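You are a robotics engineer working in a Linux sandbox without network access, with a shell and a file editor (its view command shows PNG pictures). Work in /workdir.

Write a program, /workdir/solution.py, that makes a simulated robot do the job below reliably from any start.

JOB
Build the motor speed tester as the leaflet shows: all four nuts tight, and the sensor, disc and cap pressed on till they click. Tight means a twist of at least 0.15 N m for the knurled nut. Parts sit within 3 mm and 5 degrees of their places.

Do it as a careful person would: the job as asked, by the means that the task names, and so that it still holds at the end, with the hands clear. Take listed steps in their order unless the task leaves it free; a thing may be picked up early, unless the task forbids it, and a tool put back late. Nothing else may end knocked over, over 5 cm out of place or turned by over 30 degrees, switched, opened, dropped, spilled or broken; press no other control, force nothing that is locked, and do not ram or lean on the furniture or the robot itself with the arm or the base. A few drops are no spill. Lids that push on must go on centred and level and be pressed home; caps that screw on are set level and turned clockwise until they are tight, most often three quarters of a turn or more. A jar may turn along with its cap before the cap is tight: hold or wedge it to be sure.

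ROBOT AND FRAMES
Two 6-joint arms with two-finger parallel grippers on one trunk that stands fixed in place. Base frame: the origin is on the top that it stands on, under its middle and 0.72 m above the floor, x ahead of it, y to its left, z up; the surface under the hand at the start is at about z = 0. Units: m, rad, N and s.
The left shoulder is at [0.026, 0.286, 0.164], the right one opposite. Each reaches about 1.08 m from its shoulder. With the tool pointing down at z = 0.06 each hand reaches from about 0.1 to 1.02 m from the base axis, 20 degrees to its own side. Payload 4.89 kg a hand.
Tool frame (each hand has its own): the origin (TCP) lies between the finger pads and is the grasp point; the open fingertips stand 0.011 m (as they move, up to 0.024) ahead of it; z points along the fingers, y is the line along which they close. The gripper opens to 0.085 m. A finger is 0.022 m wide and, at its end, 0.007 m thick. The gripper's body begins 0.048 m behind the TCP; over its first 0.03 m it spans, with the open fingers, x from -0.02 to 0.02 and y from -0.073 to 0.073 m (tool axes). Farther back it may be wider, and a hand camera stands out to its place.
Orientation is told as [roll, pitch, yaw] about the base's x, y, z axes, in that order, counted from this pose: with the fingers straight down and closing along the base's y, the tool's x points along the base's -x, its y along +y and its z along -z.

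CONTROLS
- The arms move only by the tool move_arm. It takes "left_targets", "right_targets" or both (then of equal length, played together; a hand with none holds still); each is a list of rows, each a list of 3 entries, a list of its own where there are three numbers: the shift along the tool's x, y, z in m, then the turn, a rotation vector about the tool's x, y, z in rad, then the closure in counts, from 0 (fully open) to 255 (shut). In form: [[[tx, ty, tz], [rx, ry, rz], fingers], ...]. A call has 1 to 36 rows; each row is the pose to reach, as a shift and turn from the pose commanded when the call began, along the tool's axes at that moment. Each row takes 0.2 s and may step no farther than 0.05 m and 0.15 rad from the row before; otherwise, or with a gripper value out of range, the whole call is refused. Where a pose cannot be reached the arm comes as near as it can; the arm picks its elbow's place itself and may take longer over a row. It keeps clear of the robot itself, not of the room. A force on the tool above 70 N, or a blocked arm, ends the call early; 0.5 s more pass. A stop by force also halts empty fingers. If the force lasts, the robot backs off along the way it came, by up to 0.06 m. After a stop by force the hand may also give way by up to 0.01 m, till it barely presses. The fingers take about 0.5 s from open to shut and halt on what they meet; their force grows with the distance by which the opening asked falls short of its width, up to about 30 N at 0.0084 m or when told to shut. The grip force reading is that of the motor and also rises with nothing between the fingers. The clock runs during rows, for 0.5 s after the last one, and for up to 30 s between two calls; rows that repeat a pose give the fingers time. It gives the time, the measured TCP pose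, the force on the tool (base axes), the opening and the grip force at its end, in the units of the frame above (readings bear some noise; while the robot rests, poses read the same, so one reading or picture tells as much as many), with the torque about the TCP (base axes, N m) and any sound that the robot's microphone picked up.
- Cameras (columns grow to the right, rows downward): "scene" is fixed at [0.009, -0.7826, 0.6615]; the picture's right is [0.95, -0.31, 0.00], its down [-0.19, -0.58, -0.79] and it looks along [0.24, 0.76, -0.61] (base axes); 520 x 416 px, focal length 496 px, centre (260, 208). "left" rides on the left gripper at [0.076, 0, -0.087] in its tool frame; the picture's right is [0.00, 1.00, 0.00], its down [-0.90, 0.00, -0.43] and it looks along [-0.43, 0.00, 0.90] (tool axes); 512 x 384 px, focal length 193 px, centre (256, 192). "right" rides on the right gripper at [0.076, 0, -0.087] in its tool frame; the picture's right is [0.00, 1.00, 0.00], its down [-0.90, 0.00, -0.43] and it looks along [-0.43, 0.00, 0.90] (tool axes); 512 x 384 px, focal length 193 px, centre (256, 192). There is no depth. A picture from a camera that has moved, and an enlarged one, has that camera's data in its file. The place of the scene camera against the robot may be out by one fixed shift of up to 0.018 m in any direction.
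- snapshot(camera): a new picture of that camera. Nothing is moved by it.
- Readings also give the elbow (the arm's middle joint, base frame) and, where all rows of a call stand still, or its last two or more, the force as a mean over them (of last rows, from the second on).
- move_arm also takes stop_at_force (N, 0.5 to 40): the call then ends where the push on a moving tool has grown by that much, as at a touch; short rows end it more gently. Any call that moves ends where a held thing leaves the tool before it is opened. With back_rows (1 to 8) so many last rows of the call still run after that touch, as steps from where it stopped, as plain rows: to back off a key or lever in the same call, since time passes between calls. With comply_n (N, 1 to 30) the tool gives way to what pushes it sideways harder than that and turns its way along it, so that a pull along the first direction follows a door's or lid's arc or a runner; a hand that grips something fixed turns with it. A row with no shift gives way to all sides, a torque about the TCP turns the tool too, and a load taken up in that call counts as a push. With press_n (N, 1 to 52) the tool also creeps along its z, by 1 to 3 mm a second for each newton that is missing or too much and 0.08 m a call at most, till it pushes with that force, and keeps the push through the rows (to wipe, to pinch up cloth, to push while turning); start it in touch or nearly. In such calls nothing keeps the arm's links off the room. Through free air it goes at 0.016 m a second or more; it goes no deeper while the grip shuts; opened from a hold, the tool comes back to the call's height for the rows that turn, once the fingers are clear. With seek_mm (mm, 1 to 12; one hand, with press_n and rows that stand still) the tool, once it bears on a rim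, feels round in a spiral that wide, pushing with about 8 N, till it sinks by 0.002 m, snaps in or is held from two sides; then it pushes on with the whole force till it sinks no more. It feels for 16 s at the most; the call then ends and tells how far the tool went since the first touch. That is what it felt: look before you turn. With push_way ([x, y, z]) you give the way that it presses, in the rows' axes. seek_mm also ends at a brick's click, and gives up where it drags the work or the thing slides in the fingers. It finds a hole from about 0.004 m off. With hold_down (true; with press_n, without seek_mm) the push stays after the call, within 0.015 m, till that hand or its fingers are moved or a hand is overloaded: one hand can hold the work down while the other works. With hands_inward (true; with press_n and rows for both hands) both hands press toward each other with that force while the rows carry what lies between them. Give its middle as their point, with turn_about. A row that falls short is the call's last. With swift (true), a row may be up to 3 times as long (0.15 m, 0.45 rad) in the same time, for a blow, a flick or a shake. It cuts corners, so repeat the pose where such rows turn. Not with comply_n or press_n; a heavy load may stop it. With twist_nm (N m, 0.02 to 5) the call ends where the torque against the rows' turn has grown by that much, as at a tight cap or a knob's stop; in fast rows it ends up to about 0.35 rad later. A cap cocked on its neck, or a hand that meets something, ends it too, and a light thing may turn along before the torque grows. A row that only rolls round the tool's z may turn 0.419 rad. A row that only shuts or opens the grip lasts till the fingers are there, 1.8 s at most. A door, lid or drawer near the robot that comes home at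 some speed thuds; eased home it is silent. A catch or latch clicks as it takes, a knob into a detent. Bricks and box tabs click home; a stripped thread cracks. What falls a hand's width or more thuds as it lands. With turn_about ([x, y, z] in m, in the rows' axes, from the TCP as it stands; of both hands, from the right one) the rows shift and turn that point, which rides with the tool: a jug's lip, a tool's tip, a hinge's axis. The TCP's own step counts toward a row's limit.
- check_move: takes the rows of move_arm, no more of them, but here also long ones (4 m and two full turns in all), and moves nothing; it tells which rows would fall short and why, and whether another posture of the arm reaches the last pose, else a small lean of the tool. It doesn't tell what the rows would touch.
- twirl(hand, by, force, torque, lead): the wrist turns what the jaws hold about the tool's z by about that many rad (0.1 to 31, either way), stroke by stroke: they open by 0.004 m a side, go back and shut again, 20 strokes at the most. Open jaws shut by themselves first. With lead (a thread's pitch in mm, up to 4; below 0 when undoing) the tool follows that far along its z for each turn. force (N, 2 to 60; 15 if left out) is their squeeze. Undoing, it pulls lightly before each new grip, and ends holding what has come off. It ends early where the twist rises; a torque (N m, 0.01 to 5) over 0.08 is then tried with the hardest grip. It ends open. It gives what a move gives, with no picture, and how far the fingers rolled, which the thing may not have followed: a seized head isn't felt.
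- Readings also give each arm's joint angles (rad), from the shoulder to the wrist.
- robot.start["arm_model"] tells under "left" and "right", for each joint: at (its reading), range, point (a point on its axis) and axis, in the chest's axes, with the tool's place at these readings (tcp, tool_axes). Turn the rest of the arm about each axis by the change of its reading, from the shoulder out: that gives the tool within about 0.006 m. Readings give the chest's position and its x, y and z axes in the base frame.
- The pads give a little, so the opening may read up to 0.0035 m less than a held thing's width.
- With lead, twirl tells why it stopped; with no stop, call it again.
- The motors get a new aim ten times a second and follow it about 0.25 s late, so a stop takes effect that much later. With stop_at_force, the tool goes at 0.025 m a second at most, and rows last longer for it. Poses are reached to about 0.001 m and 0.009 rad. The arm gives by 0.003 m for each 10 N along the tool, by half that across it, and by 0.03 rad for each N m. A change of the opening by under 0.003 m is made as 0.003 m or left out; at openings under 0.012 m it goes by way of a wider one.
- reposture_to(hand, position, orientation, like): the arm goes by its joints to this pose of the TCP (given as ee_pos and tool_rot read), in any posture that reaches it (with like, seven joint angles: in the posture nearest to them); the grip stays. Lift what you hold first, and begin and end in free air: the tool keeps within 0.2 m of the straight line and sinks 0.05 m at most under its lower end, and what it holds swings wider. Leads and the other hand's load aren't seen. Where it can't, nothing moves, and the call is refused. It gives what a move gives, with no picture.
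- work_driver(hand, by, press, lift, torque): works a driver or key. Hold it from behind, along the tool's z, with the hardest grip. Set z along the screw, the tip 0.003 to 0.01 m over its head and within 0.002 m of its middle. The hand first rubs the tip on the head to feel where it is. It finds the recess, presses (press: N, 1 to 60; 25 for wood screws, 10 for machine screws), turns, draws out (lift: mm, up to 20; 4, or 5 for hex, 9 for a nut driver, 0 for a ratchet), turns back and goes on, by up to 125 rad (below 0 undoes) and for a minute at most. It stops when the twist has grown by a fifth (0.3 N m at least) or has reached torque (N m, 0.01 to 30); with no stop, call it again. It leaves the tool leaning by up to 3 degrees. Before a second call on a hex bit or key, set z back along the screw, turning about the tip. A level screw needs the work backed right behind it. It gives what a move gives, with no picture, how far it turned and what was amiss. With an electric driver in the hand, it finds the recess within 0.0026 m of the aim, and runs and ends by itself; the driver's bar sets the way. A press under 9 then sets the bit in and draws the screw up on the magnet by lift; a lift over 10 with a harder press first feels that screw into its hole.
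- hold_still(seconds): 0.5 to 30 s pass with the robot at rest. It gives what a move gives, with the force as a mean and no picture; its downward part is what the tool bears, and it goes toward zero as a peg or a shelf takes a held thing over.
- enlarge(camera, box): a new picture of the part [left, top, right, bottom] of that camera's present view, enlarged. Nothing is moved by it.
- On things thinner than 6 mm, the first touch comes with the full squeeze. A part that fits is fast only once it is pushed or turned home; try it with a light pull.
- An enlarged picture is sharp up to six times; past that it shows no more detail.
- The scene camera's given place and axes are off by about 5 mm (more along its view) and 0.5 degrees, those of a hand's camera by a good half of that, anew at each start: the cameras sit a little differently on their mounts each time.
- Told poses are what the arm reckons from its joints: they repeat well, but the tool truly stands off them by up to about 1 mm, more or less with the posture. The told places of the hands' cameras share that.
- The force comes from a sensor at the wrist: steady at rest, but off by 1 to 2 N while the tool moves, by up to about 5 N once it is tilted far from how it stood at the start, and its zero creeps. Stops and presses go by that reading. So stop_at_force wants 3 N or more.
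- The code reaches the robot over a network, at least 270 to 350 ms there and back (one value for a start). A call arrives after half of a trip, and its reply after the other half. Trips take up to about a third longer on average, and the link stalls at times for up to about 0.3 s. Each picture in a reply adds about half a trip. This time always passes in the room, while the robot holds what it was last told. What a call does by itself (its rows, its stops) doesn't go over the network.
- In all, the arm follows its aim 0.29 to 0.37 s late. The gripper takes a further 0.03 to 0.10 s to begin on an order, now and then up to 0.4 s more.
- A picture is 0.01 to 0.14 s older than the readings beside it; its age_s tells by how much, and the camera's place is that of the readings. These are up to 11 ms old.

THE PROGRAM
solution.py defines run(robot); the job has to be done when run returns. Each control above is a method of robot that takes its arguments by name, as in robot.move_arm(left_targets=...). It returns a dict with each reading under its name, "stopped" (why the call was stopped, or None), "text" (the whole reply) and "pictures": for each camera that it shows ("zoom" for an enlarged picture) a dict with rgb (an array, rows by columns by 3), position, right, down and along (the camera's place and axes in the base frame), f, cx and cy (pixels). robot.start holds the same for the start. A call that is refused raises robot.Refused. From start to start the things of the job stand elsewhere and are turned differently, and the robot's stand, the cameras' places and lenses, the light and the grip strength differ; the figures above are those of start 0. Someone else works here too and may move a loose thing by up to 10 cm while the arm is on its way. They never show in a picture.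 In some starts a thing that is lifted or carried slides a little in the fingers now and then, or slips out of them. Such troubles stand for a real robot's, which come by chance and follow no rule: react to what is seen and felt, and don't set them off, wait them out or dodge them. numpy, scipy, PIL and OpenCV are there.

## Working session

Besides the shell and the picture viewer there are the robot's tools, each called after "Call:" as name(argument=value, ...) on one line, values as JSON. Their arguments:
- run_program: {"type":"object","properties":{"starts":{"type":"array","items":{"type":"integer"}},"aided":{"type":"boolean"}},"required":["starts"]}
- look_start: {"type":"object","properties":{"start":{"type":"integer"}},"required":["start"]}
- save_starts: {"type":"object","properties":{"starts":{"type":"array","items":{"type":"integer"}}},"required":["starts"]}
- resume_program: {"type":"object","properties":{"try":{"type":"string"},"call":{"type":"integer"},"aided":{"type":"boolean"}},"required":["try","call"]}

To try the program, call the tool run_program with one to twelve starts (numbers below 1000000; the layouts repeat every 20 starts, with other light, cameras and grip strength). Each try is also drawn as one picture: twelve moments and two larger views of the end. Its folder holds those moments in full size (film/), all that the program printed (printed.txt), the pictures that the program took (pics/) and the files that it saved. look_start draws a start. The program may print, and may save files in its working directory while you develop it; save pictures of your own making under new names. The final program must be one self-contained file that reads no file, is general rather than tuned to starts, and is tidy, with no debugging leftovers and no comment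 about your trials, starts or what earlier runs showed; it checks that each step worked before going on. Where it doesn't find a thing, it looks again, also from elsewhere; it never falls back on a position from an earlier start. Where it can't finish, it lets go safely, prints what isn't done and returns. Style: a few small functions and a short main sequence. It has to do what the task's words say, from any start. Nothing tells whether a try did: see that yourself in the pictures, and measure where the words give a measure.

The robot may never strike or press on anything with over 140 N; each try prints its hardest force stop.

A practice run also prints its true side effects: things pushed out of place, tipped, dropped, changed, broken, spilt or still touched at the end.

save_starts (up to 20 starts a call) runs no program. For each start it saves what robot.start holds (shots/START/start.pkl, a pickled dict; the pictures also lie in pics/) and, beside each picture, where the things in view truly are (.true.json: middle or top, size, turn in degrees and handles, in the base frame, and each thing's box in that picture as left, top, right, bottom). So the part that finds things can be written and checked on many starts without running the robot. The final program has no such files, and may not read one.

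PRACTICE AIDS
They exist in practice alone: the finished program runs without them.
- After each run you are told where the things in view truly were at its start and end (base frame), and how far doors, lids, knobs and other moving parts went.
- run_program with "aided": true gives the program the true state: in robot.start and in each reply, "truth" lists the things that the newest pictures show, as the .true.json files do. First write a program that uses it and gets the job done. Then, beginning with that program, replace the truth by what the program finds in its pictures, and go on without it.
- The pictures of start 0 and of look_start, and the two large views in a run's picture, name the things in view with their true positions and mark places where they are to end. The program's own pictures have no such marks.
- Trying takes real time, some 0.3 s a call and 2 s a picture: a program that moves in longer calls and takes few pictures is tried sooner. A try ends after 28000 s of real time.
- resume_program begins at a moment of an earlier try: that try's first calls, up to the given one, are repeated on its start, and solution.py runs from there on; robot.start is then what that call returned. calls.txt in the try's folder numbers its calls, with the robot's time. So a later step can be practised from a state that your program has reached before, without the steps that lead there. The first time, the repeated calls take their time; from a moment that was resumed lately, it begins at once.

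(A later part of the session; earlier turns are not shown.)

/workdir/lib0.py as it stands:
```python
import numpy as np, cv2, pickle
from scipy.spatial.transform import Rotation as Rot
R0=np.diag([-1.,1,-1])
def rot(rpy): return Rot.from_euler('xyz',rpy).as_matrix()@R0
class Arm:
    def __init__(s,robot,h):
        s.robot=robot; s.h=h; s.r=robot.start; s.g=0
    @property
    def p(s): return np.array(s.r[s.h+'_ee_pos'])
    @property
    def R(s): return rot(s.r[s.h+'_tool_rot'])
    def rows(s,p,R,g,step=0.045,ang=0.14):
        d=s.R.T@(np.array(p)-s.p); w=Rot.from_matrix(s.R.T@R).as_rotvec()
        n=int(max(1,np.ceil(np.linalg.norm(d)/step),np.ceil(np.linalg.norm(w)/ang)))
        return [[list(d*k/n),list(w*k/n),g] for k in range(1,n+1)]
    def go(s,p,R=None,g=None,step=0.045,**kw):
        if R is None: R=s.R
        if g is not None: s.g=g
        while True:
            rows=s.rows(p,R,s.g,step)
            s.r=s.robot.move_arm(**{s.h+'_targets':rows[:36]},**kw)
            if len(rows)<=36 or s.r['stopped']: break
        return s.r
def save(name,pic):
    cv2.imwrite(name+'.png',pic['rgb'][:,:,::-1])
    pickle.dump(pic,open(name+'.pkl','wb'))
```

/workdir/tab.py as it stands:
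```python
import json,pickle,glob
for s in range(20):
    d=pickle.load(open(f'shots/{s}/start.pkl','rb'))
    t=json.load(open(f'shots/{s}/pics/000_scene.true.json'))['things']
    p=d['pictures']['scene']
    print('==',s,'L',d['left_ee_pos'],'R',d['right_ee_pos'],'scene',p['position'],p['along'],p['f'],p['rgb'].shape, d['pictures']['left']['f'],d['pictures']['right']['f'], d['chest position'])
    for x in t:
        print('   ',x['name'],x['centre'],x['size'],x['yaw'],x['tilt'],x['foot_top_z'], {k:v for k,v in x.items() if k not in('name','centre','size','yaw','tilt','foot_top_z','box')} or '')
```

```bash
cd /workdir; ls -R runs/003_start7; cat runs/003_start7/calls.txt; head -c 5000 runs/003_start7/printed.txt
```

```text
runs/003_start7:
calls.txt
film
film.png
leaf.pkl
leaf.png
leaf0.pkl
leaf0.png
leaf1.pkl
leaf1.png
leaf2.pkl
leaf2.png
leaf3.pkl
leaf3.png
pics
printed.txt
solution.py

runs/003_start7/film:
00_0s.png
01_0s.png
02_0s.png
03_5s.png
04_5s.png
05_5s.png
06_5s.png
07_5s.png
08_5s.png
09_6s.png
10_6s.png
11_6s.png

runs/003_start7/pics:
000_left.json
000_left.png
000_right.json
000_right.png
000_scene.json
000_scene.png
003_left.json
003_left.png
004_zoom.json
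004_zoom.png
005_zoom.json
005_zoom.png
006_zoom.json
006_zoom.png
007_zoom.json
007_zoom.png
1 1.8 s move_arm
2 3.1 s move_arm
3 3.4 s snapshot
4 3.9 s enlarge
5 4.3 s enlarge
6 4.8 s enlarge
7 5.2 s enlarge
[{'name': 'steel base', 'centre': [0.362, -0.123, 0.06], 'size': [0.2, 0.084, 0.12], 'yaw': -92.0, 'tilt': 0, 'foot_top_z': [0.0, 0.12]}, {'name': 'square post', 'centre': [0.336, 0.13, 0.053], 'size': [0.015, 0.015, 0.09], 'yaw': -125.0, 'tilt': 0, 'foot_top_z': [0.008, 0.098]}, {'name': 'square post', 'centre': [0.373, 0.105, 0.053], 'size': [0.015, 0.015, 0.09], 'yaw': -125.0, 'tilt': 0, 'foot_top_z': [0.008, 0.098]}, {'name': 'square post', 'centre': [0.311, 0.093, 0.053], 'size': [0.015, 0.015, 0.09], 'yaw': -125.0, 'tilt': 0, 'foot_top_z': [0.008, 0.098]}, {'name': 'square post', 'centre': [0.348, 0.068, 0.053], 'size': [0.015, 0.015, 0.09], 'yaw': -125.0, 'tilt': 0, 'foot_top_z': [0.008, 0.098]}, {'name': 'top plate', 'centre': [0.249, -0.072, 0.008], 'size': [0.188, 0.074, 0.015], 'yaw': 89.0, 'tilt': 0, 'foot_top_z': [0.0, 0.015]}, {'name': 'test motor', 'centre': [0.594, -0.378, 0.059], 'size': [0.04, 0.058, 0.118], 'yaw': -80.0, 'tilt': 0, 'foot_top_z': [0.0, 0.118]}, {'name': 'speed sensor', 'centre': [0.475, -0.204, 0.01], 'size': [0.022, 0.028, 0.02], 'yaw': -121.0, 'tilt': 0, 'foot_top_z': [0.0, 0.02]}, {'name': 'striped disc', 'centre': [0.348, -0.334, 0.009], 'size': [0.092, 0.092, 0.018], 'yaw': -97.0, 'tilt': 0, 'foot_top_z': [0.0, 0.018]}, {'name': 'shaft cap', 'centre': [0.203, -0.237, 0.01], 'size': [0.026, 0.026, 0.019], 'yaw': 92.0, 'tilt': 0, 'foot_top_z': [0.0, 0.019]}, {'name': 'knurled nut', 'centre': [0.21, 0.067, 0.007], 'size': [0.022, 0.022, 0.014], 'yaw': 176.0, 'tilt': 0, 'foot_top_z': [0.0, 0.014]}, {'name': 'knurled nut', 'centre':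 [0.473, 0.026, 0.007], 'size': [0.022, 0.022, 0.014], 'yaw': 37.0, 'tilt': 0, 'foot_top_z': [0.0, 0.014]}, {'name': 'knurled nut', 'centre': [0.514, 0.17, 0.007], 'size': [0.022, 0.022, 0.014], 'yaw': -8.0, 'tilt': 0, 'foot_top_z': [0.0, 0.014]}, {'name': 'knurled nut', 'centre': [0.207, 0.143, 0.007], 'size': [0.022, 0.022, 0.014], 'yaw': -110.0, 'tilt': 0, 'foot_top_z': [0.0, 0.014]}, {'name': 'fuse', 'centre': [0.491, -0.508, 0.016], 'size': [0.029, 0.009, 0.028], 'yaw': -90.0, 'tilt': 0, 'foot_top_z': [0.002, 0.03]}, {'name': 'speed tester leaflet', 'centre': [0.619, -0.096, 0.133], 'size': [0.42, 0.193, 0.265], 'yaw': -89.0, 'tilt': 0, 'foot_top_z': [0.0, 0.265]}]
time: 1.8
left_ee_pos: [0.4592, -0.0968, 0.3296]
left_tool_rot: [0.004, 0.0, 0.003]
left_force: [-0.3, -0.1, 0.1]
left_wrist_torque: [0.01, -0.04, 0.01]
left_opening: 0.0851
left_grip_force: 0.0
left_joint angles: [0.707, 0.354, 0.0, 1.194, 1.546, 1.574, 0.71]
left_elbow: [0.1681, 0.3191, 0.563]
right_ee_pos: [0.5479, -0.388, 0.2958]
right_tool_rot: [0.0, 0.002, 0.007]
right_force: [-0.1, -0.2, 0.1]
right_wrist_torque: [0.01, -0.02, 0.0]
right_opening: 0.0851
right_grip_force: 0.0
right_joint angles: [-0.211, -0.042, 0.0, 1.744, 1.698, 1.571, -0.218]
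right_elbow: [0.044, -0.409, 0.5889]
left joints allow a turn about the tool's z of: [3.665, -2.269]
chest position: [-0.0001, -0.0, 0.1638]
chest axes: [[1.0, -0.0001, 0.0], [0.0001, 1.0, 0.0], [0.0, 0.0, 1.0]] dict_keys(['stopped', 'text', 'time', 'left_ee_pos', 'left_tool_rot', 'left_force', 'left_wrist_torque', 'left_opening', 'left_grip_force', 'left_joint angles', 'left_elbow', 'right_ee_pos', 'right_tool_rot', 'right_force', 'right_wrist_torque', 'right_opening', 'right_grip_force', 'right_joint angles', 'right_elbow', "left joints allow a turn about the tool's z of", 'chest position', 'chest axes', 'truth', 'pictures']) dict_keys([]) 2.0303914546966553
time: 3.1
left_ee_pos: [0.4712, -0.0955, 0.3008]
left_tool_rot: [-0.002, -0.199, -0.004]
left_force: [0.6, 0.3, 0.4]
left_wrist_torque: [-0.04, 0.06, 0.02]
left_opening: 0.0851
left_grip_force: 0.1
left_joint angles: [0.742, 0.305, 0.0, 1.382, 1.836, 1.703, 0.728]
left_elbow: [0.1501, 0.3281, 0.569]
right_ee_pos: [0.5479, -0.3879, 0.2959]
right_tool_rot: [0.0, 0.002, 0.007]
right_force: [0.1, -0.1, 0.1]
right_wrist_torque: [0.01, 0.0, -0.01]
right_opening: 0.0851
right_grip_force: 0.1
right_joint angles: [-0.211, -0.042, 0.0, 1.744, 1.698, 1.571, -0.218]
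right_elbow: [0.044, -0.409, 0.5889]
left joints allow a turn about the tool's z of: [3.665, -2.269]
chest position: [-0.0001, -0.0, 0.1638]
chest axes: [[1.0, 0.0, 0.0], [0.0, 1.0, 0.0], [0.0, 0.0, 1.0]]
taken dict_keys(['stopped', 'text', 'taken', 'truth', 'pictures'])
3.28 times; it has an f, cx and cy of its own
{'position': array([ 0.379 , -0.0956,  0.3699]), 'right': array([ 0.0046,  1.    , -0.0019]), 'down': array([ 0.7999, -0.0026,  0.6002]), 'along': array([ 0.6002, -0.0044, -0.7999]), 'f': 633.3, 'cx': 512.0, 'cy': 630.2, 'age_s': 0.019, 'rgb': (384, 512, 3)}
3.28 times; it has an f, cx and cy of its own
{'position': array([ 0.3791, -0.0956,  0.3699]), 'right': array([ 0.0046,  1.    , -0.0019]), 'down': array([ 0.8   , -0.0026,  0.6   ]), 'along': array([ 0.6   , -0.0043, -0.8   ]), 'f': 633.3, 'cx': 0.0, 'cy': 630.2, 'age_s': 0.028, 'rgb': (384, 512, 3)}
3.28 times; it has an f, cx and cy of its own
{'position': ar
```

View /workdir/runs/003_start7/leaf.png

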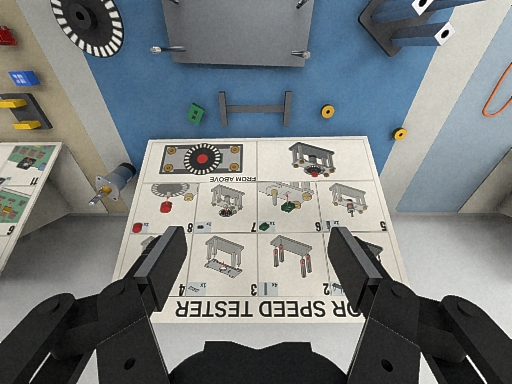

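```bash
cd /workdir; cat >> lib0.py <<'E'
def proj(pic,P):
    d=np.asarray(P,float)-pic['position']
    z=d@pic['along']
    return np.stack([pic['cx']+pic['f']*(d@pic['right'])/z, pic['cy']+pic['f']*(d@pic['down'])/z],-1)
def zoom_at(robot,h,pic,P,size,name):
    u,v=proj(pic,P); w=size*pic['f']/((np.array(P)-pic['position'])@pic['along'])/2
    b=[int(u-w),int(v-w*.75),int(u+w),int(v+w*.75)]
    b=[max(0,b[0]),max(0,b[1]),min(512,b[2]),min(384,b[3])]
    try:
        z=robot.enlarge(camera=h,box=b)['pictures']['zoom']; save(name,z); return z
    except robot.Refused as e: print(name,e)
E
cat > main.py <<'E'
def run(robot):
    a=Arm(robot,'left')
    r=a.go([0.46,-0.096,0.33],rot([0,0,0]))
    r=a.go([0.49,-0.096,0.30],rot([0,-0.6,0]))
    pic=robot.snapshot(camera='left')['pictures']['left']; save('leaf',pic)
    k=0
    for (x,z) in [(0.66,0.19),(0.605,0.115),(0.55,0.04)]:
        for y in [0.05,-0.05,-0.15,-0.25]:
            zoom_at(robot,'left',pic,[x,y,z],0.14,f'leaf{k}'); k+=1
E
cat lib0.py main.py > solution.py
```

```text
(no output)
```

Call:
run_program(starts=[7], aided=true)

```text
start 7: the program ran to its end; ended at 10 s after 15 calls; force stops 0; side effects: none; picture: runs/004_start7/film.png
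truly, at the start (base frame, m): steel base middle [0.362, -0.123, 0.06], turned -92.0 degrees; square post middle [0.336, 0.13, 0.053], turned -125.0 degrees; square post middle [0.373, 0.105, 0.053], turned -125.0 degrees; square post middle [0.311, 0.093, 0.053], turned -125.0 degrees; square post middle [0.348, 0.068, 0.053], turned -125.0 degrees; top plate middle [0.249, -0.072, 0.008], turned 89.0 degrees; test motor middle [0.594, -0.378, 0.059], turned -80.0 degrees; speed sensor middle [0.475, -0.204, 0.01], turned -121.0 degrees; striped disc middle [0.348, -0.334, 0.009], turned -97.0 degrees; shaft cap middle [0.203, -0.237, 0.01], turned 92.0 degrees; knurled nut middle [0.21, 0.067, 0.007], turned 176.0 degrees; knurled nut middle [0.473, 0.026, 0.007], turned 37.0 degrees; knurled nut middle [0.514, 0.17, 0.007], turned -8.0 degrees; knurled nut middle [0.207, 0.143, 0.007], turned -110.0 degrees; fuse middle [0.491, -0.508, 0.016], turned -90.0 degrees; speed tester leaflet middle [0.619, -0.096, 0.133], turned -89.0 degrees
truly, at the end (base frame, m): steel base middle [0.362, -0.123, 0.06], turned -92.0 degrees; square post middle [0.336, 0.13, 0.053], turned -125.0 degrees; square post middle [0.373, 0.105, 0.053], turned -125.0 degrees; square post middle [0.311, 0.093, 0.053], turned -125.0 degrees; square post middle [0.348, 0.068, 0.053], turned -125.0 degrees; top plate middle [0.249, -0.072, 0.008], turned 89.0 degrees; test motor middle [0.594, -0.378, 0.059], turned -80.0 degrees; speed sensor middle [0.475, -0.204, 0.01], turned -121.0 degrees; striped disc middle [0.348, -0.334, 0.009], turned -97.0 degrees; shaft cap middle [0.203, -0.237, 0.01], turned 92.0 degrees; knurled nut middle [0.21, 0.067, 0.007], turned 176.0 degrees;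 knurled nut middle [0.473, 0.026, 0.007], turned 37.0 degrees; knurled nut middle [0.514, 0.17, 0.007], turned -8.0 degrees; knurled nut middle [0.207, 0.143, 0.007], turned -110.0 degrees; speed tester leaflet middle [0.619, -0.096, 0.133], turned -89.0 degrees; plate rest middle [0.47, -0.1, 0.006], turned -90.0 degrees
```

```bash
cd /workdir; cat > grid.py <<'E'
import sys,cv2,numpy as np
# grid.py out ncols [flip] files...
out=sys.argv[1]; nc=int(sys.argv[2]); fs=sys.argv[3:]
flip=False; W,H=512,384
if fs[0]=='flip': flip=True; fs=fs[1:]
if fs[0].startswith('w='): W=int(fs[0][2:]); H=W*3//4; fs=fs[1:]
ims=[]
for f in fs:
    im=cv2.imread(f)
    if im is None: im=np.zeros((H,W,3),np.uint8)
    if flip: im=im[::-1,::-1]
    s=min(W/im.shape[1],H/im.shape[0]); im=cv2.resize(im,(int(im.shape[1]*s),int(im.shape[0]*s)),interpolation=cv2.INTER_AREA if s<1 else cv2.INTER_CUBIC)
    c=np.zeros((H,W,3),np.uint8); c[:im.shape[0],:im.shape[1]]=im
    cv2.putText(c,f.split('/')[-1][:-4],(3,14),0,.5,(0,255,255),1)
    ims.append(c)
while len(ims)%nc: ims.append(np.zeros((H,W,3),np.uint8))
cv2.imwrite(out,np.vstack([np.hstack(ims[i:i+nc]) for i in range(0,len(ims),nc)]))
E
python3 grid.py pics/g.png 4 flip $(for i in 0 1 2 3 4 5 6 7 8 9 10 11; do echo runs/004_start7/leaf$i.png; done)
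```

```text
(no output)
```

View /workdir/pics/g.png

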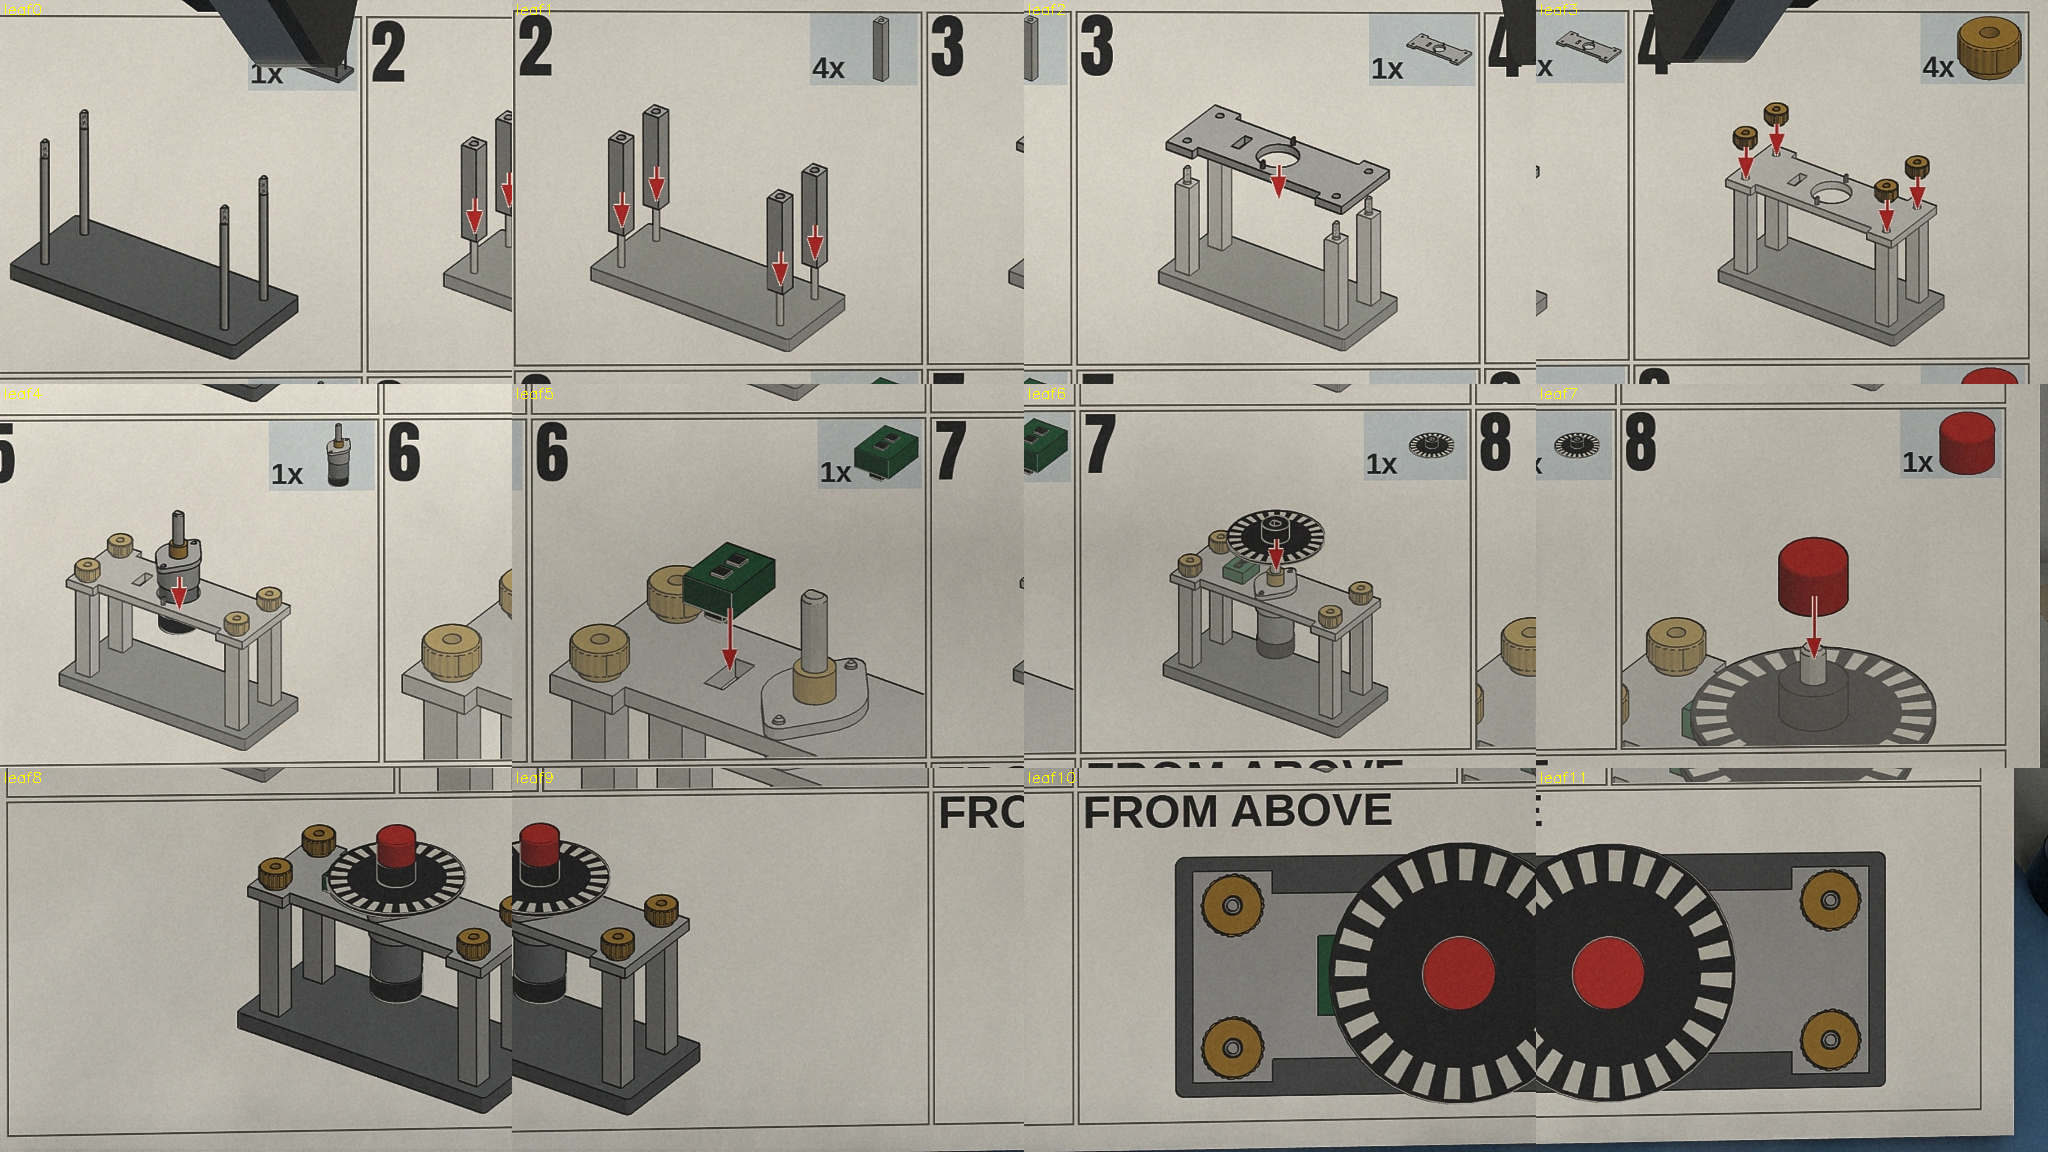

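```bash
cd /workdir; cat >> lib0.py <<'E'
CAM=np.array([0.076,0,-0.087])
def view_from(a,C,yaw=0,pitch=0):
    R=Rot.from_euler('z',yaw).as_matrix()@rot([0,pitch,0])
    a.go(np.array(C)-R@CAM,R)
    return a.robot.snapshot(camera=a.h)['pictures'][a.h]
E
cat > main.py <<'E'
def run(robot):
    T={}
    for t in robot.start['truth']: T.setdefault(t['name'],[]).append(t)
    a=Arm(robot,'left'); b=Arm(robot,'right')
    def look(a,name,P,h,size,yaw=0,off=0.03,pitch=0):
        P=np.array(P); a.go([a.p[0],a.p[1],0.3])
        C=P+[-off*np.cos(yaw),-off*np.sin(yaw),h]
        R=Rot.from_euler('z',yaw).as_matrix()@rot([0,pitch,0])
        q=C-R@CAM; a.go([q[0],q[1],0.3],R)
        pic=view_from(a,C,yaw,pitch); save(name,pic); zoom_at(robot,a.h,pic,P,size,name+'z')
    b.go([0.45,-0.5,0.32])
    look(a,'base',[0.362,-0.123,0.06],0.2,0.28,off=0)
    look(a,'plate',[0.249,-0.072,0.01],0.22,0.22,off=0.0)
    look(a,'plate2',[0.249,-0.072,0.01],0.14,0.11,off=0.08,yaw=-np.pi/2)
    look(a,'posts',[0.342,0.099,0.098],0.14,0.12,off=0.0)
    look(a,'posts2',[0.342,0.099,0.06],0.17,0.17,off=0.15)
    look(a,'nut',[0.21,0.067,0.01],0.13,0.05,off=0.01)
    look(a,'nut2',[0.21,0.067,0.01],0.13,0.05,off=0.15,yaw=-1.5)
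    a.go([a.p[0],a.p[1],0.3]);a.go([0.4,0.3,0.3])
    b.r=a.r
    look(b,'disc',[0.348,-0.334,0.018],0.13,0.05,off=0.0)
    look(b,'disc2',[0.348,-0.334,0.01],0.13,0.12,off=0.13)
    look(b,'cap',[0.203,-0.237,0.019],0.13,0.05,off=0.02)
    look(b,'motor',[0.594,-0.378,0.1],0.14,0.08,off=0.02,yaw=-0.0)
    look(b,'motor2',[0.594,-0.378,0.07],0.12,0.15,off=0.2,yaw=-0.0)
    look(b,'sensor',[0.475,-0.204,0.01],0.24,0.06,off=0.06,yaw=0)
    look(b,'sensor2',[0.475,-0.204,0.01],0.15,0.06,off=0.22,yaw=1.2)
E
cat lib0.py main.py > solution.py
```

```text
(no output)
```

Call:
run_program(starts=[7], aided=true)

```text
start 7: the program ran to its end; ended at 102 s after 73 calls; force stops 0; side effects: none; picture: runs/005_start7/film.png
truly, at the start (base frame, m): steel base middle [0.362, -0.123, 0.06], turned -92.0 degrees; square post middle [0.336, 0.13, 0.053], turned -125.0 degrees; square post middle [0.373, 0.105, 0.053], turned -125.0 degrees; square post middle [0.311, 0.093, 0.053], turned -125.0 degrees; square post middle [0.348, 0.068, 0.053], turned -125.0 degrees; top plate middle [0.249, -0.072, 0.008], turned 89.0 degrees; test motor middle [0.594, -0.378, 0.059], turned -80.0 degrees; speed sensor middle [0.475, -0.204, 0.01], turned -121.0 degrees; striped disc middle [0.348, -0.334, 0.009], turned -97.0 degrees; shaft cap middle [0.203, -0.237, 0.01], turned 92.0 degrees; knurled nut middle [0.21, 0.067, 0.007], turned 176.0 degrees; knurled nut middle [0.473, 0.026, 0.007], turned 37.0 degrees; knurled nut middle [0.514, 0.17, 0.007], turned -8.0 degrees; knurled nut middle [0.207, 0.143, 0.007], turned -110.0 degrees; fuse middle [0.491, -0.508, 0.016], turned -90.0 degrees; speed tester leaflet middle [0.619, -0.096, 0.133],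 turned -89.0 degrees
truly, at the end (base frame, m): steel base middle [0.362, -0.123, 0.06], turned -92.0 degrees; square post middle [0.336, 0.13, 0.053], turned -125.0 degrees; square post middle [0.373, 0.105, 0.053], turned -125.0 degrees; square post middle [0.311, 0.093, 0.053], turned -125.0 degrees; square post middle [0.348, 0.068, 0.053], turned -125.0 degrees; top plate middle [0.249, -0.072, 0.008], turned 89.0 degrees; test motor middle [0.594, -0.378, 0.059], turned -80.0 degrees; speed sensor middle [0.475, -0.204, 0.01], turned -121.0 degrees; striped disc middle [0.348, -0.334, 0.009], turned -97.0 degrees; shaft cap middle [0.203, -0.237, 0.01], turned 92.0 degrees; knurled nut middle [0.21, 0.067, 0.007], turned 176.0 degrees; knurled nut middle [0.473, 0.026, 0.007], turned 37.0 degrees; knurled nut middle [0.514, 0.17, 0.007], turned -8.0 degrees; knurled nut middle [0.207, 0.143, 0.007], turned -110.0 degrees; relay middle [0.419, -0.462, 0.013], turned -90.0 degrees; motor driver middle [0.367, -0.462, 0.012], turned -90.0 degrees
```

```bash
cd /workdir; R=runs/005_start7; python3 grid.py pics/g.png 4 $(for i in base basez platez plate2z postsz posts2z nutz nut2z discz disc2z capz motorz motor2z sensorz sensor2z motor; do echo $R/$i.png; done)
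```

```text
(no output)
```

View /workdir/pics/g.png

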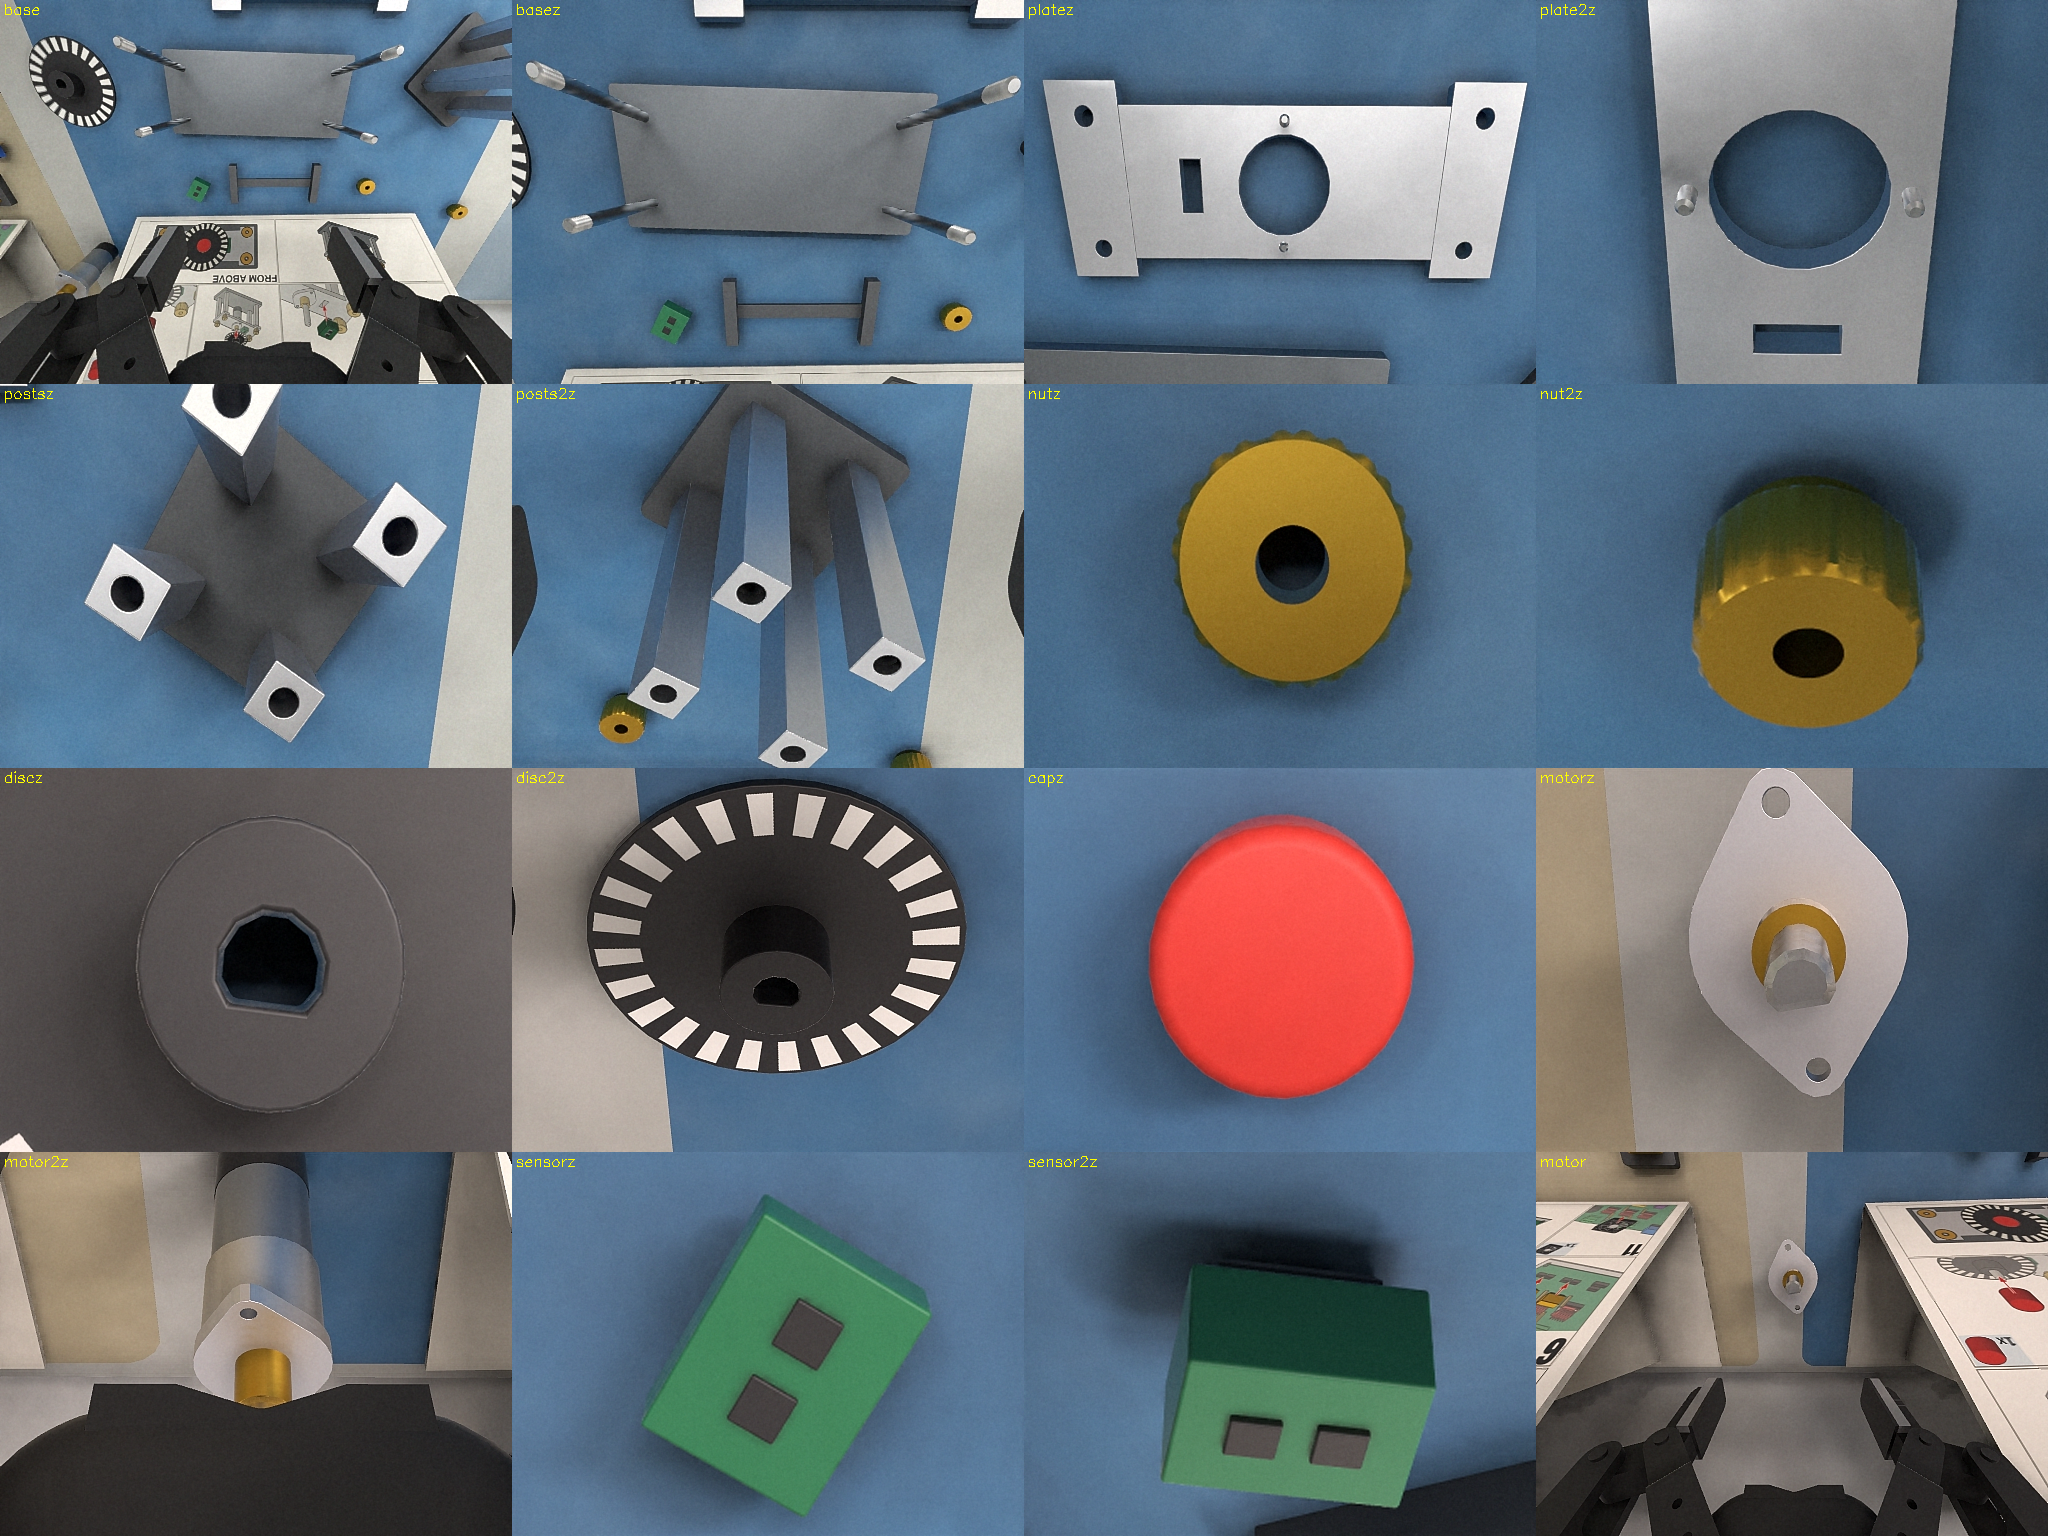

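```bash
cd /workdir
cat > main.py <<'E'
def run(robot):
    import time
    a=Arm(robot,'left'); b=Arm(robot,'right')
    t=time.time()
    a.go([0.4,0.5,0.3],rot([0,0,0]))
    print(a.p,a.r['left_tool_rot'])
    # accuracy: command-tracking
    for d in [[0,0,0],[0,0,0],[0.001,0,0],[0.001,0,0],[-0.001,0,0],[-0.001,0,0],[0,0.0005,0],[0,0.0005,0],[0,-0.0005,0],[0,-0.0005,0],[0,0,0.02],[0,0,0.02],[0,0,-0.04],[0.04,0,0],[0,0,0],[-0.04,0,0],[0,0,0]]:
        a.r=robot.move_arm(left_targets=[[d,[0,0,0],0]])
        print(d,a.p,a.r['left_tool_rot'],a.r['time'],round(time.time()-t,1))
    for w in [[0,0,0.01],[0,0,0.01],[0,0,-0.01],[0,0,-0.01],[0,0.005,0],[0,0.005,0],[0,-0.005,0],[0,-0.005,0]]:
        a.r=robot.move_arm(left_targets=[[[0,0,0],w,0]])
        print(w,a.p,a.r['left_tool_rot'],a.r['time'])
    def chk(a,pts,R):
        rows=[[list(a.R.T@(np.array(p)-a.p)),list(Rot.from_matrix(a.R.T@R).as_rotvec()),0] for p in pts]
        return robot.check_move(**{a.h+'_targets':rows})
    r=chk(a,[[0.3,0.5,0.3],[0.3,0.5,0.02]],rot([0,0,0])); print(r)
    r=chk(a,[[0.17,0.515,0.3],[0.17,0.515,0.02]],rot([0,0,0])); print(r)
    for rr in [0.14,0.16,0.18,0.2,0.22]:
        for yaw in [0,1.57,-1.57,3.0]:
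            r=chk(a,[[0.06+rr,0.42,0.2],[0.06+rr,0.42,0.13],[0.06+rr,0.42,0.02]],rot([0,0,yaw])); print(rr,yaw,r['text'],round(time.time()-t,1))
E
cat lib0.py main.py > solution.py
```

```text
(no output)
```

Call:
run_program(starts=[1])

```text
start 1: the program ran to its end; ended at 40 s after 48 calls; force stops 0; side effects: none; picture: runs/006_start1/film.png
truly, at the start (base frame, m): steel base middle [0.265, 0.457, 0.06], turned -16.0 degrees; square post middle [0.383, 0.703, 0.053], turned -121.0 degrees; square post middle [0.42, 0.68, 0.053], turned -121.0 degrees; square post middle [0.36, 0.665, 0.053], turned -121.0 degrees; square post middle [0.397, 0.642, 0.053], turned -121.0 degrees; top plate middle [0.474, 0.412, 0.019], turned 87.0 degrees; test motor middle [0.315, 0.205, 0.059], turned -12.0 degrees; speed sensor middle [0.261, 0.275, 0.01], turned 178.0 degrees; striped disc middle [0.349, 0.309, 0.009], turned -91.0 degrees; shaft cap middle [0.387, 0.209, 0.01], turned -166.0 degrees; knurled nut middle [0.19, 0.669, 0.007], turned -8.0 degrees; knurled nut middle [0.215, 0.766, 0.007], turned 110.0 degrees; knurled nut middle [0.218, 0.602, 0.007], turned 34.0 degrees; knurled nut middle [0.309, 0.564, 0.007], turned -15.0 degrees; control board leaflet middle [0.626, -0.09, 0.133], turned -90.0 degrees; plate rest middle [0.486, 0.442, 0.006], turned -82.0 degrees
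truly, at the end (base frame, m): steel base middle [0.265, 0.457, 0.06], turned -16.0 degrees; square post middle [0.383, 0.703, 0.053], turned -121.0 degrees; square post middle [0.42, 0.68, 0.053], turned -121.0 degrees; square post middle [0.36, 0.665, 0.053], turned -121.0 degrees; square post middle [0.397, 0.642, 0.053], turned -121.0 degrees; top plate middle [0.474, 0.412, 0.019], turned 87.0 degrees; test motor middle [0.315, 0.205, 0.059], turned -12.0 degrees; speed sensor middle [0.261, 0.275, 0.01], turned 178.0 degrees; striped disc middle [0.349, 0.309, 0.009], turned -91.0 degrees; shaft cap middle [0.387, 0.209, 0.01], turned -166.0 degrees; knurled nut middle [0.19, 0.669, 0.007], turned -8.0 degrees; knurled nut middle [0.215, 0.766, 0.007], turned 110.0 degrees; knurled nut middle [0.218, 0.602, 0.007], turned 34.0 degrees; knurled nut middle [0.309, 0.564, 0.007], turned -15.0 degrees; control board leaflet middle [0.626, -0.09, 0.133], turned -90.0 degrees; plate rest middle [0.486, 0.442, 0.006], turned -82.0 degrees
d by [0.0, 0.262, 0.0] rad about the base axes) 40.6
0.18 1.57 left hand would fall short: row 2, 3 (row 2: the arm would meet the robot's body; short by 0.07 m and 0.0 rad; no clear posture reaches the last pose from here; it does with the tool turned by [0.0, 0.262, 0.0] rad about the base axes) 41.1
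0.18 -1.57 left hand would fall short: row 2, 3 (row 2: the arm would meet the robot's body; short by 0.07 m and 0.0 rad; no clear posture reaches the last pose from here; it does with the tool turned by [0.0, 0.262, 0.0] rad about the base axes) 41.5
0.18 3.0 left hand would fall short: row 1, 2, 3 (row 1: the arm would meet the robot's body; short by 0.01 m and 0.14 rad; no clear posture reaches the last pose from here; it does with the tool turned by [0.262, -0.035, 0.0] rad about the base axes) 42.0
0.2 0 left hand would fall short: row 3 (row 3: the arm would meet the robot's body; short by 0.05 m and 0.0 rad; another posture of the arm reaches the last pose) 42.4
0.2 1.57 left hand would fall short: row 3 (row 3: the arm would meet the robot's body; short by 0.05 m and 0.0 rad; another posture of the arm reaches the last pose) 42.8
0.2 -1.57 left hand would fall short: row 3 (row 3: the arm would meet the robot's body; short by 0.05 m and 0.0 rad; another posture of the arm reaches the last pose) 43.1
0.2 3.0 left hand would fall short: row 3 (row 3: the arm would meet the robot's body; short by 0.05 m and 0.0 rad; another posture of the arm reaches the last pose) 43.5
0.22 0 left hand would fall short: row 3 (row 3: the arm would meet the robot's body; short by 0.038 m and 0.0 rad; no clear posture reaches the last pose from here; it does with the tool turned by [-0.192, 0.192, 0.0] rad about the base axes) 43.9
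0.22 1.57 left hand would fall short: row 3 (row 3: the arm would meet the robot's body; short by 0.038 m and 0.0 rad; no clear posture reaches the last pose from here; it does with the tool turned by [-0.192, 0.192, 0.0] rad about the base axes) 44.3
0.22 -1.57 left hand would fall short: row 3 (row 3: the arm would meet the robot's body; short by 0.038 m and 0.0 rad; no clear posture reaches the last pose from here; it does with the tool turned by [0.0, 0.262, 0.0] rad about the base axes) 44.7
0.22 3.0 left hand would fall short: row 3 (row 3: the arm would meet the robot's body; short by 0.038 m and 0.0 rad; no clear posture reaches the last pose from here; it does with the tool turned by [0.262, -0.035, 0.0] rad about the base axes) 45.1
```

```bash
cd /workdir; cat $(ls -d runs/*|tail -1)/printed.txt | cut -c1-700
```

```text
[0.3998 0.4997 0.2999] [0.002, 0.0, 0.0]
[0, 0, 0] [0.3998 0.4999 0.2999] [0.0, 0.0, 0.0] 2.3 3.0
[0, 0, 0] [0.3998 0.4999 0.2999] [0.0, 0.0, 0.0] 3.6 4.0
[0.001, 0, 0] [0.3988 0.4996 0.2999] [0.0, 0.0, 0.0] 4.8 5.0
[0.001, 0, 0] [0.3982 0.4995 0.2996] [0.0, 0.0, 0.0] 6.0 6.0
[-0.001, 0, 0] [0.3992 0.4998 0.2999] [0.0, 0.0, 0.0] 7.2 7.8
[-0.001, 0, 0] [0.4004 0.4999 0.2999] [0.0, 0.0, 0.0] 8.4 9.6
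[0, 0.0005, 0] [0.4004 0.4999 0.2999] [0.0, 0.0, 0.0] 9.6 11.4
[0, 0.0005, 0] [0.3999 0.5009 0.2996] [0.0, 0.0, 0.0] 10.8 12.6
[0, -0.0005, 0] [0.3999 0.5009 0.2996] [0.0, 0.0, 0.0] 12.1 13.8
[0, -0.0005, 0] [0.4003 0.4999 0.2997] [0.0, 0.0, 0.0] 13.4 15.2
[0, 0, 0.02] [0.4006 0.5002 0.28  ] [0.0, 0.002, 0.0] 14.7 16.1
[0, 0, 0.02] [0.4003 0.5    0.2601] [0.0, 0.002, 0.0] 15.9 16.8
[0, 0, -0.04] [0.4002 0.5    0.2996] [0.0, 0.0, 0.0] 17.1 17.6
[0.04, 0, 0] [0.36   0.4993 0.2997] [-0.002, -0.002, 0.0] 18.4 19.5
[0, 0, 0] [0.3601 0.4994 0.2998] [0.0, 0.0, 0.0] 19.5 20.4
[-0.04, 0, 0] [0.4002 0.5001 0.2999] [0.0, 0.003, 0.0] 20.8 22.0
[0, 0, 0] [0.4    0.5002 0.3001] [0.0, 0.0, 0.0] 22.0 23.1
[0, 0, 0.01] [0.4001 0.5002 0.3001] [0.0, 0.0, -0.009] 23.2
[0, 0, 0.01] [0.4001 0.5002 0.3   ] [0.0, 0.0, -0.017] 24.5
[0, 0, -0.01] [0.4001 0.5002 0.3   ] [0.0, 0.001, -0.009] 25.7
[0, 0, -0.01] [0.4001 0.5002 0.3   ] [0.0, 0.0, 0.0] 26.9
[0, 0.005, 0] [0.4001 0.5002 0.2999] [0.0, 0.0, 0.0] 28.1
[0, 0.005, 0] [0.4002 0.5002 0.2999] [-0.004, 0.009, 0.0] 29.3
[0, -0.005, 0] [0.4001 0.5002 0.2999] [-0.004, 0.009, 0.0] 30.6
[0, -0.005, 0] [0.4001 0.5002 0.2999] [0.0, 0.0, 0.0] 31.9
{'stopped': None, 'text': "left hand would fall short: row 2 (row 2: the arm would meet the robot's body; short by 0.003 m and 0.0 rad; no clear posture reaches the last pose from here; it does with the tool turned by [-0.262, 0.0, 0.0] rad about the base axes)", 'left hand would fall short': "row 2 (row 2: the arm would meet the robot's body; short by 0.003 m and 0.0 rad; no clear posture reaches the last pose from here; it does with the tool turned by [-0.262, 0.0, 0.0] rad about the base axes)", 'pictures': {}}
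{'stopped': None, 'text': "left hand would fall short: row 2 (row 2: the arm would meet the robot's body; short by 0.239 m and 0.0 rad; no clear posture reaches the last pose from here; it does with the tool turned by [0.0, 0.262, 0.0] rad about the base axes)", 'left hand would fall short': "row 2 (row 2: the arm would meet the robot's body; short by 0.239 m and 0.0 rad; no clear posture reaches the last pose from here; it does with the tool turned by [0.0, 0.262, 0.0] rad about the base axes)", 'pictures': {}}
0.14 0 left hand would fall short: row 1, 2, 3 (row 1: the arm would meet the robot's body; short by 0.046 m and 0.0 rad; no clear posture reaches the last pose from here; it does with the tool turned by [0.0, 0.524, 0.0] rad about the base axes) 35.0
0.14 1.57 left hand would fall short: row 1, 2, 3 (row 1: the arm would meet the robot's body; short by 0.029 m and 0.192 rad; no clear posture reaches the last pose from here) 35.6
0.14 -1.57 left hand would fall short: row 1, 2, 3 (row 1: the arm would meet the robot's body; short by 0.045 m and 0.297 rad; no clear posture reaches the last pose from here) 36.1
0.14 3.0 left hand would fall short: row 1, 2, 3 (row 1: the arm would meet the robot's body; short by 0.05 m and 0.628 rad; no clear posture reaches the last pose from here; it does with the tool turned by [0.209, 0.157, 0.0] rad about the base axes) 36.8
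0.16 0 left hand would fall short: row 1, 2, 3 (row 1: the arm would meet the robot's body; short by 0.026 m and 0.0 rad; no clear posture reaches the last pose from here; it does with the tool turned by [-0.367, 0.367, 0.0] rad about the base axes) 37.4
0.16 1.57 left hand would fall short: row 1, 2, 3 (row 1: the arm would meet the robot's body; short by 0.015 m and 0.105 rad; no clear posture reaches the last pose from here; it does with the tool turned by [-0.367, 0.367, 0.0] rad about the base axes) 38.1
0.16 -1.57 left hand would fall short: row 1, 2, 3 (row 1: the arm would meet the robot's body; short by 0.024 m and 0.175 rad; no clear posture reaches the last pose from here; it does with the tool turned by [0.0, 0.524, 0.0] rad about the base axes) 39.4
0.16 3.0 left hand would fall short: row 1, 2, 3 (row 1: the arm would meet the robot's body; short by 0.032 m and 0.436 rad; no clear posture reaches the last pose from here; it does with the tool turned by [0.209, 0.157, 0.0] rad about the base axes) 40.1
0.18 0 left hand would fall short: row 1, 2, 3 (row 1: the arm would meet the robot's body; short by 0.004 m and 0.0 rad; no clear posture reaches the last pose from here; it does with the tool turned by [0.0, 0.262, 0.0] rad about the base axes) 40.6
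0.18 1.57 left hand would fall short: row 2, 3 (row 2: the arm would meet the robot's body; short by 0.07 m and 0.0 rad; no clear posture reaches the last pose from here; it does with the tool turned by [0.0, 0.262, 0.0] rad about the base axes) 41.1
0.18 -1.57 left hand would fall short: row 2, 3 (row 2: the arm would meet the robot's body; short by 0.07 m and 0.0 rad; no clear posture reaches the last pose from here; it does with the tool turned by [0.0, 0.262, 0.0] rad about the base axes) 41.5
0.18 3.0 left hand would fall short: row 1, 2, 3 (row 1: the arm would meet the robot's body; short by 0.01 m and 0.14 rad; no clear posture reaches the last pose from here; it does with the tool turned by [0.262, -0.035, 0.0] rad about the base axes) 42.0
0.2 0 left hand would fall short: row 3 (row 3: the arm would meet the robot's body; short by 0.05 m and 0.0 rad; another posture of the arm reaches the last pose) 42.4
0.2 1.57 left hand would fall short: row 3 (row 3: the arm would meet the robot's body; short by 0.05 m and 0.0 rad; another posture of the arm reaches the last pose) 42.8
0.2 -1.57 left hand would fall short: row 3 (row 3: the arm would meet the robot's body; short by 0.05 m and 0.0 rad; another posture of the arm reaches the last pose) 43.1
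0.2 3.0 left hand would fall short: row 3 (row 3: the arm would meet the robot's body; short by 0.05 m and 0.0 rad; another posture of the arm reaches the last pose) 43.5
0.22 0 left hand would fall short: row 3 (row 3: the arm would meet the robot's body; short by 0.038 m and 0.0 rad; no clear posture reaches the last pose from here; it does with the tool turned by [-0.192, 0.192, 0.0] rad about the base axes) 43.9
0.22 1.57 left hand would fall short: row 3 (row 3: the arm would meet the robot's body; short by 0.038 m and 0.0 rad; no clear posture reaches the last pose from here; it does with the tool turned by [-0.192, 0.192, 0.0] rad about the base axes) 44.3
0.22 -1.57 left hand would fall short: row 3 (row 3: the arm would meet the robot's body; short by 0.038 m and 0.0 rad; no clear posture reaches the last pose from here; it does with the tool turned by [0.0, 0.262, 0.0] rad about the base axes) 44.7
0.22 3.0 left hand would fall short: row 3 (row 3: the arm would meet the robot's body; short by 0.038 m and 0.0 rad; no clear posture reaches the last pose from here; it does with the tool turned by [0.262, -0.035, 0.0] rad about the base axes) 45.1
```

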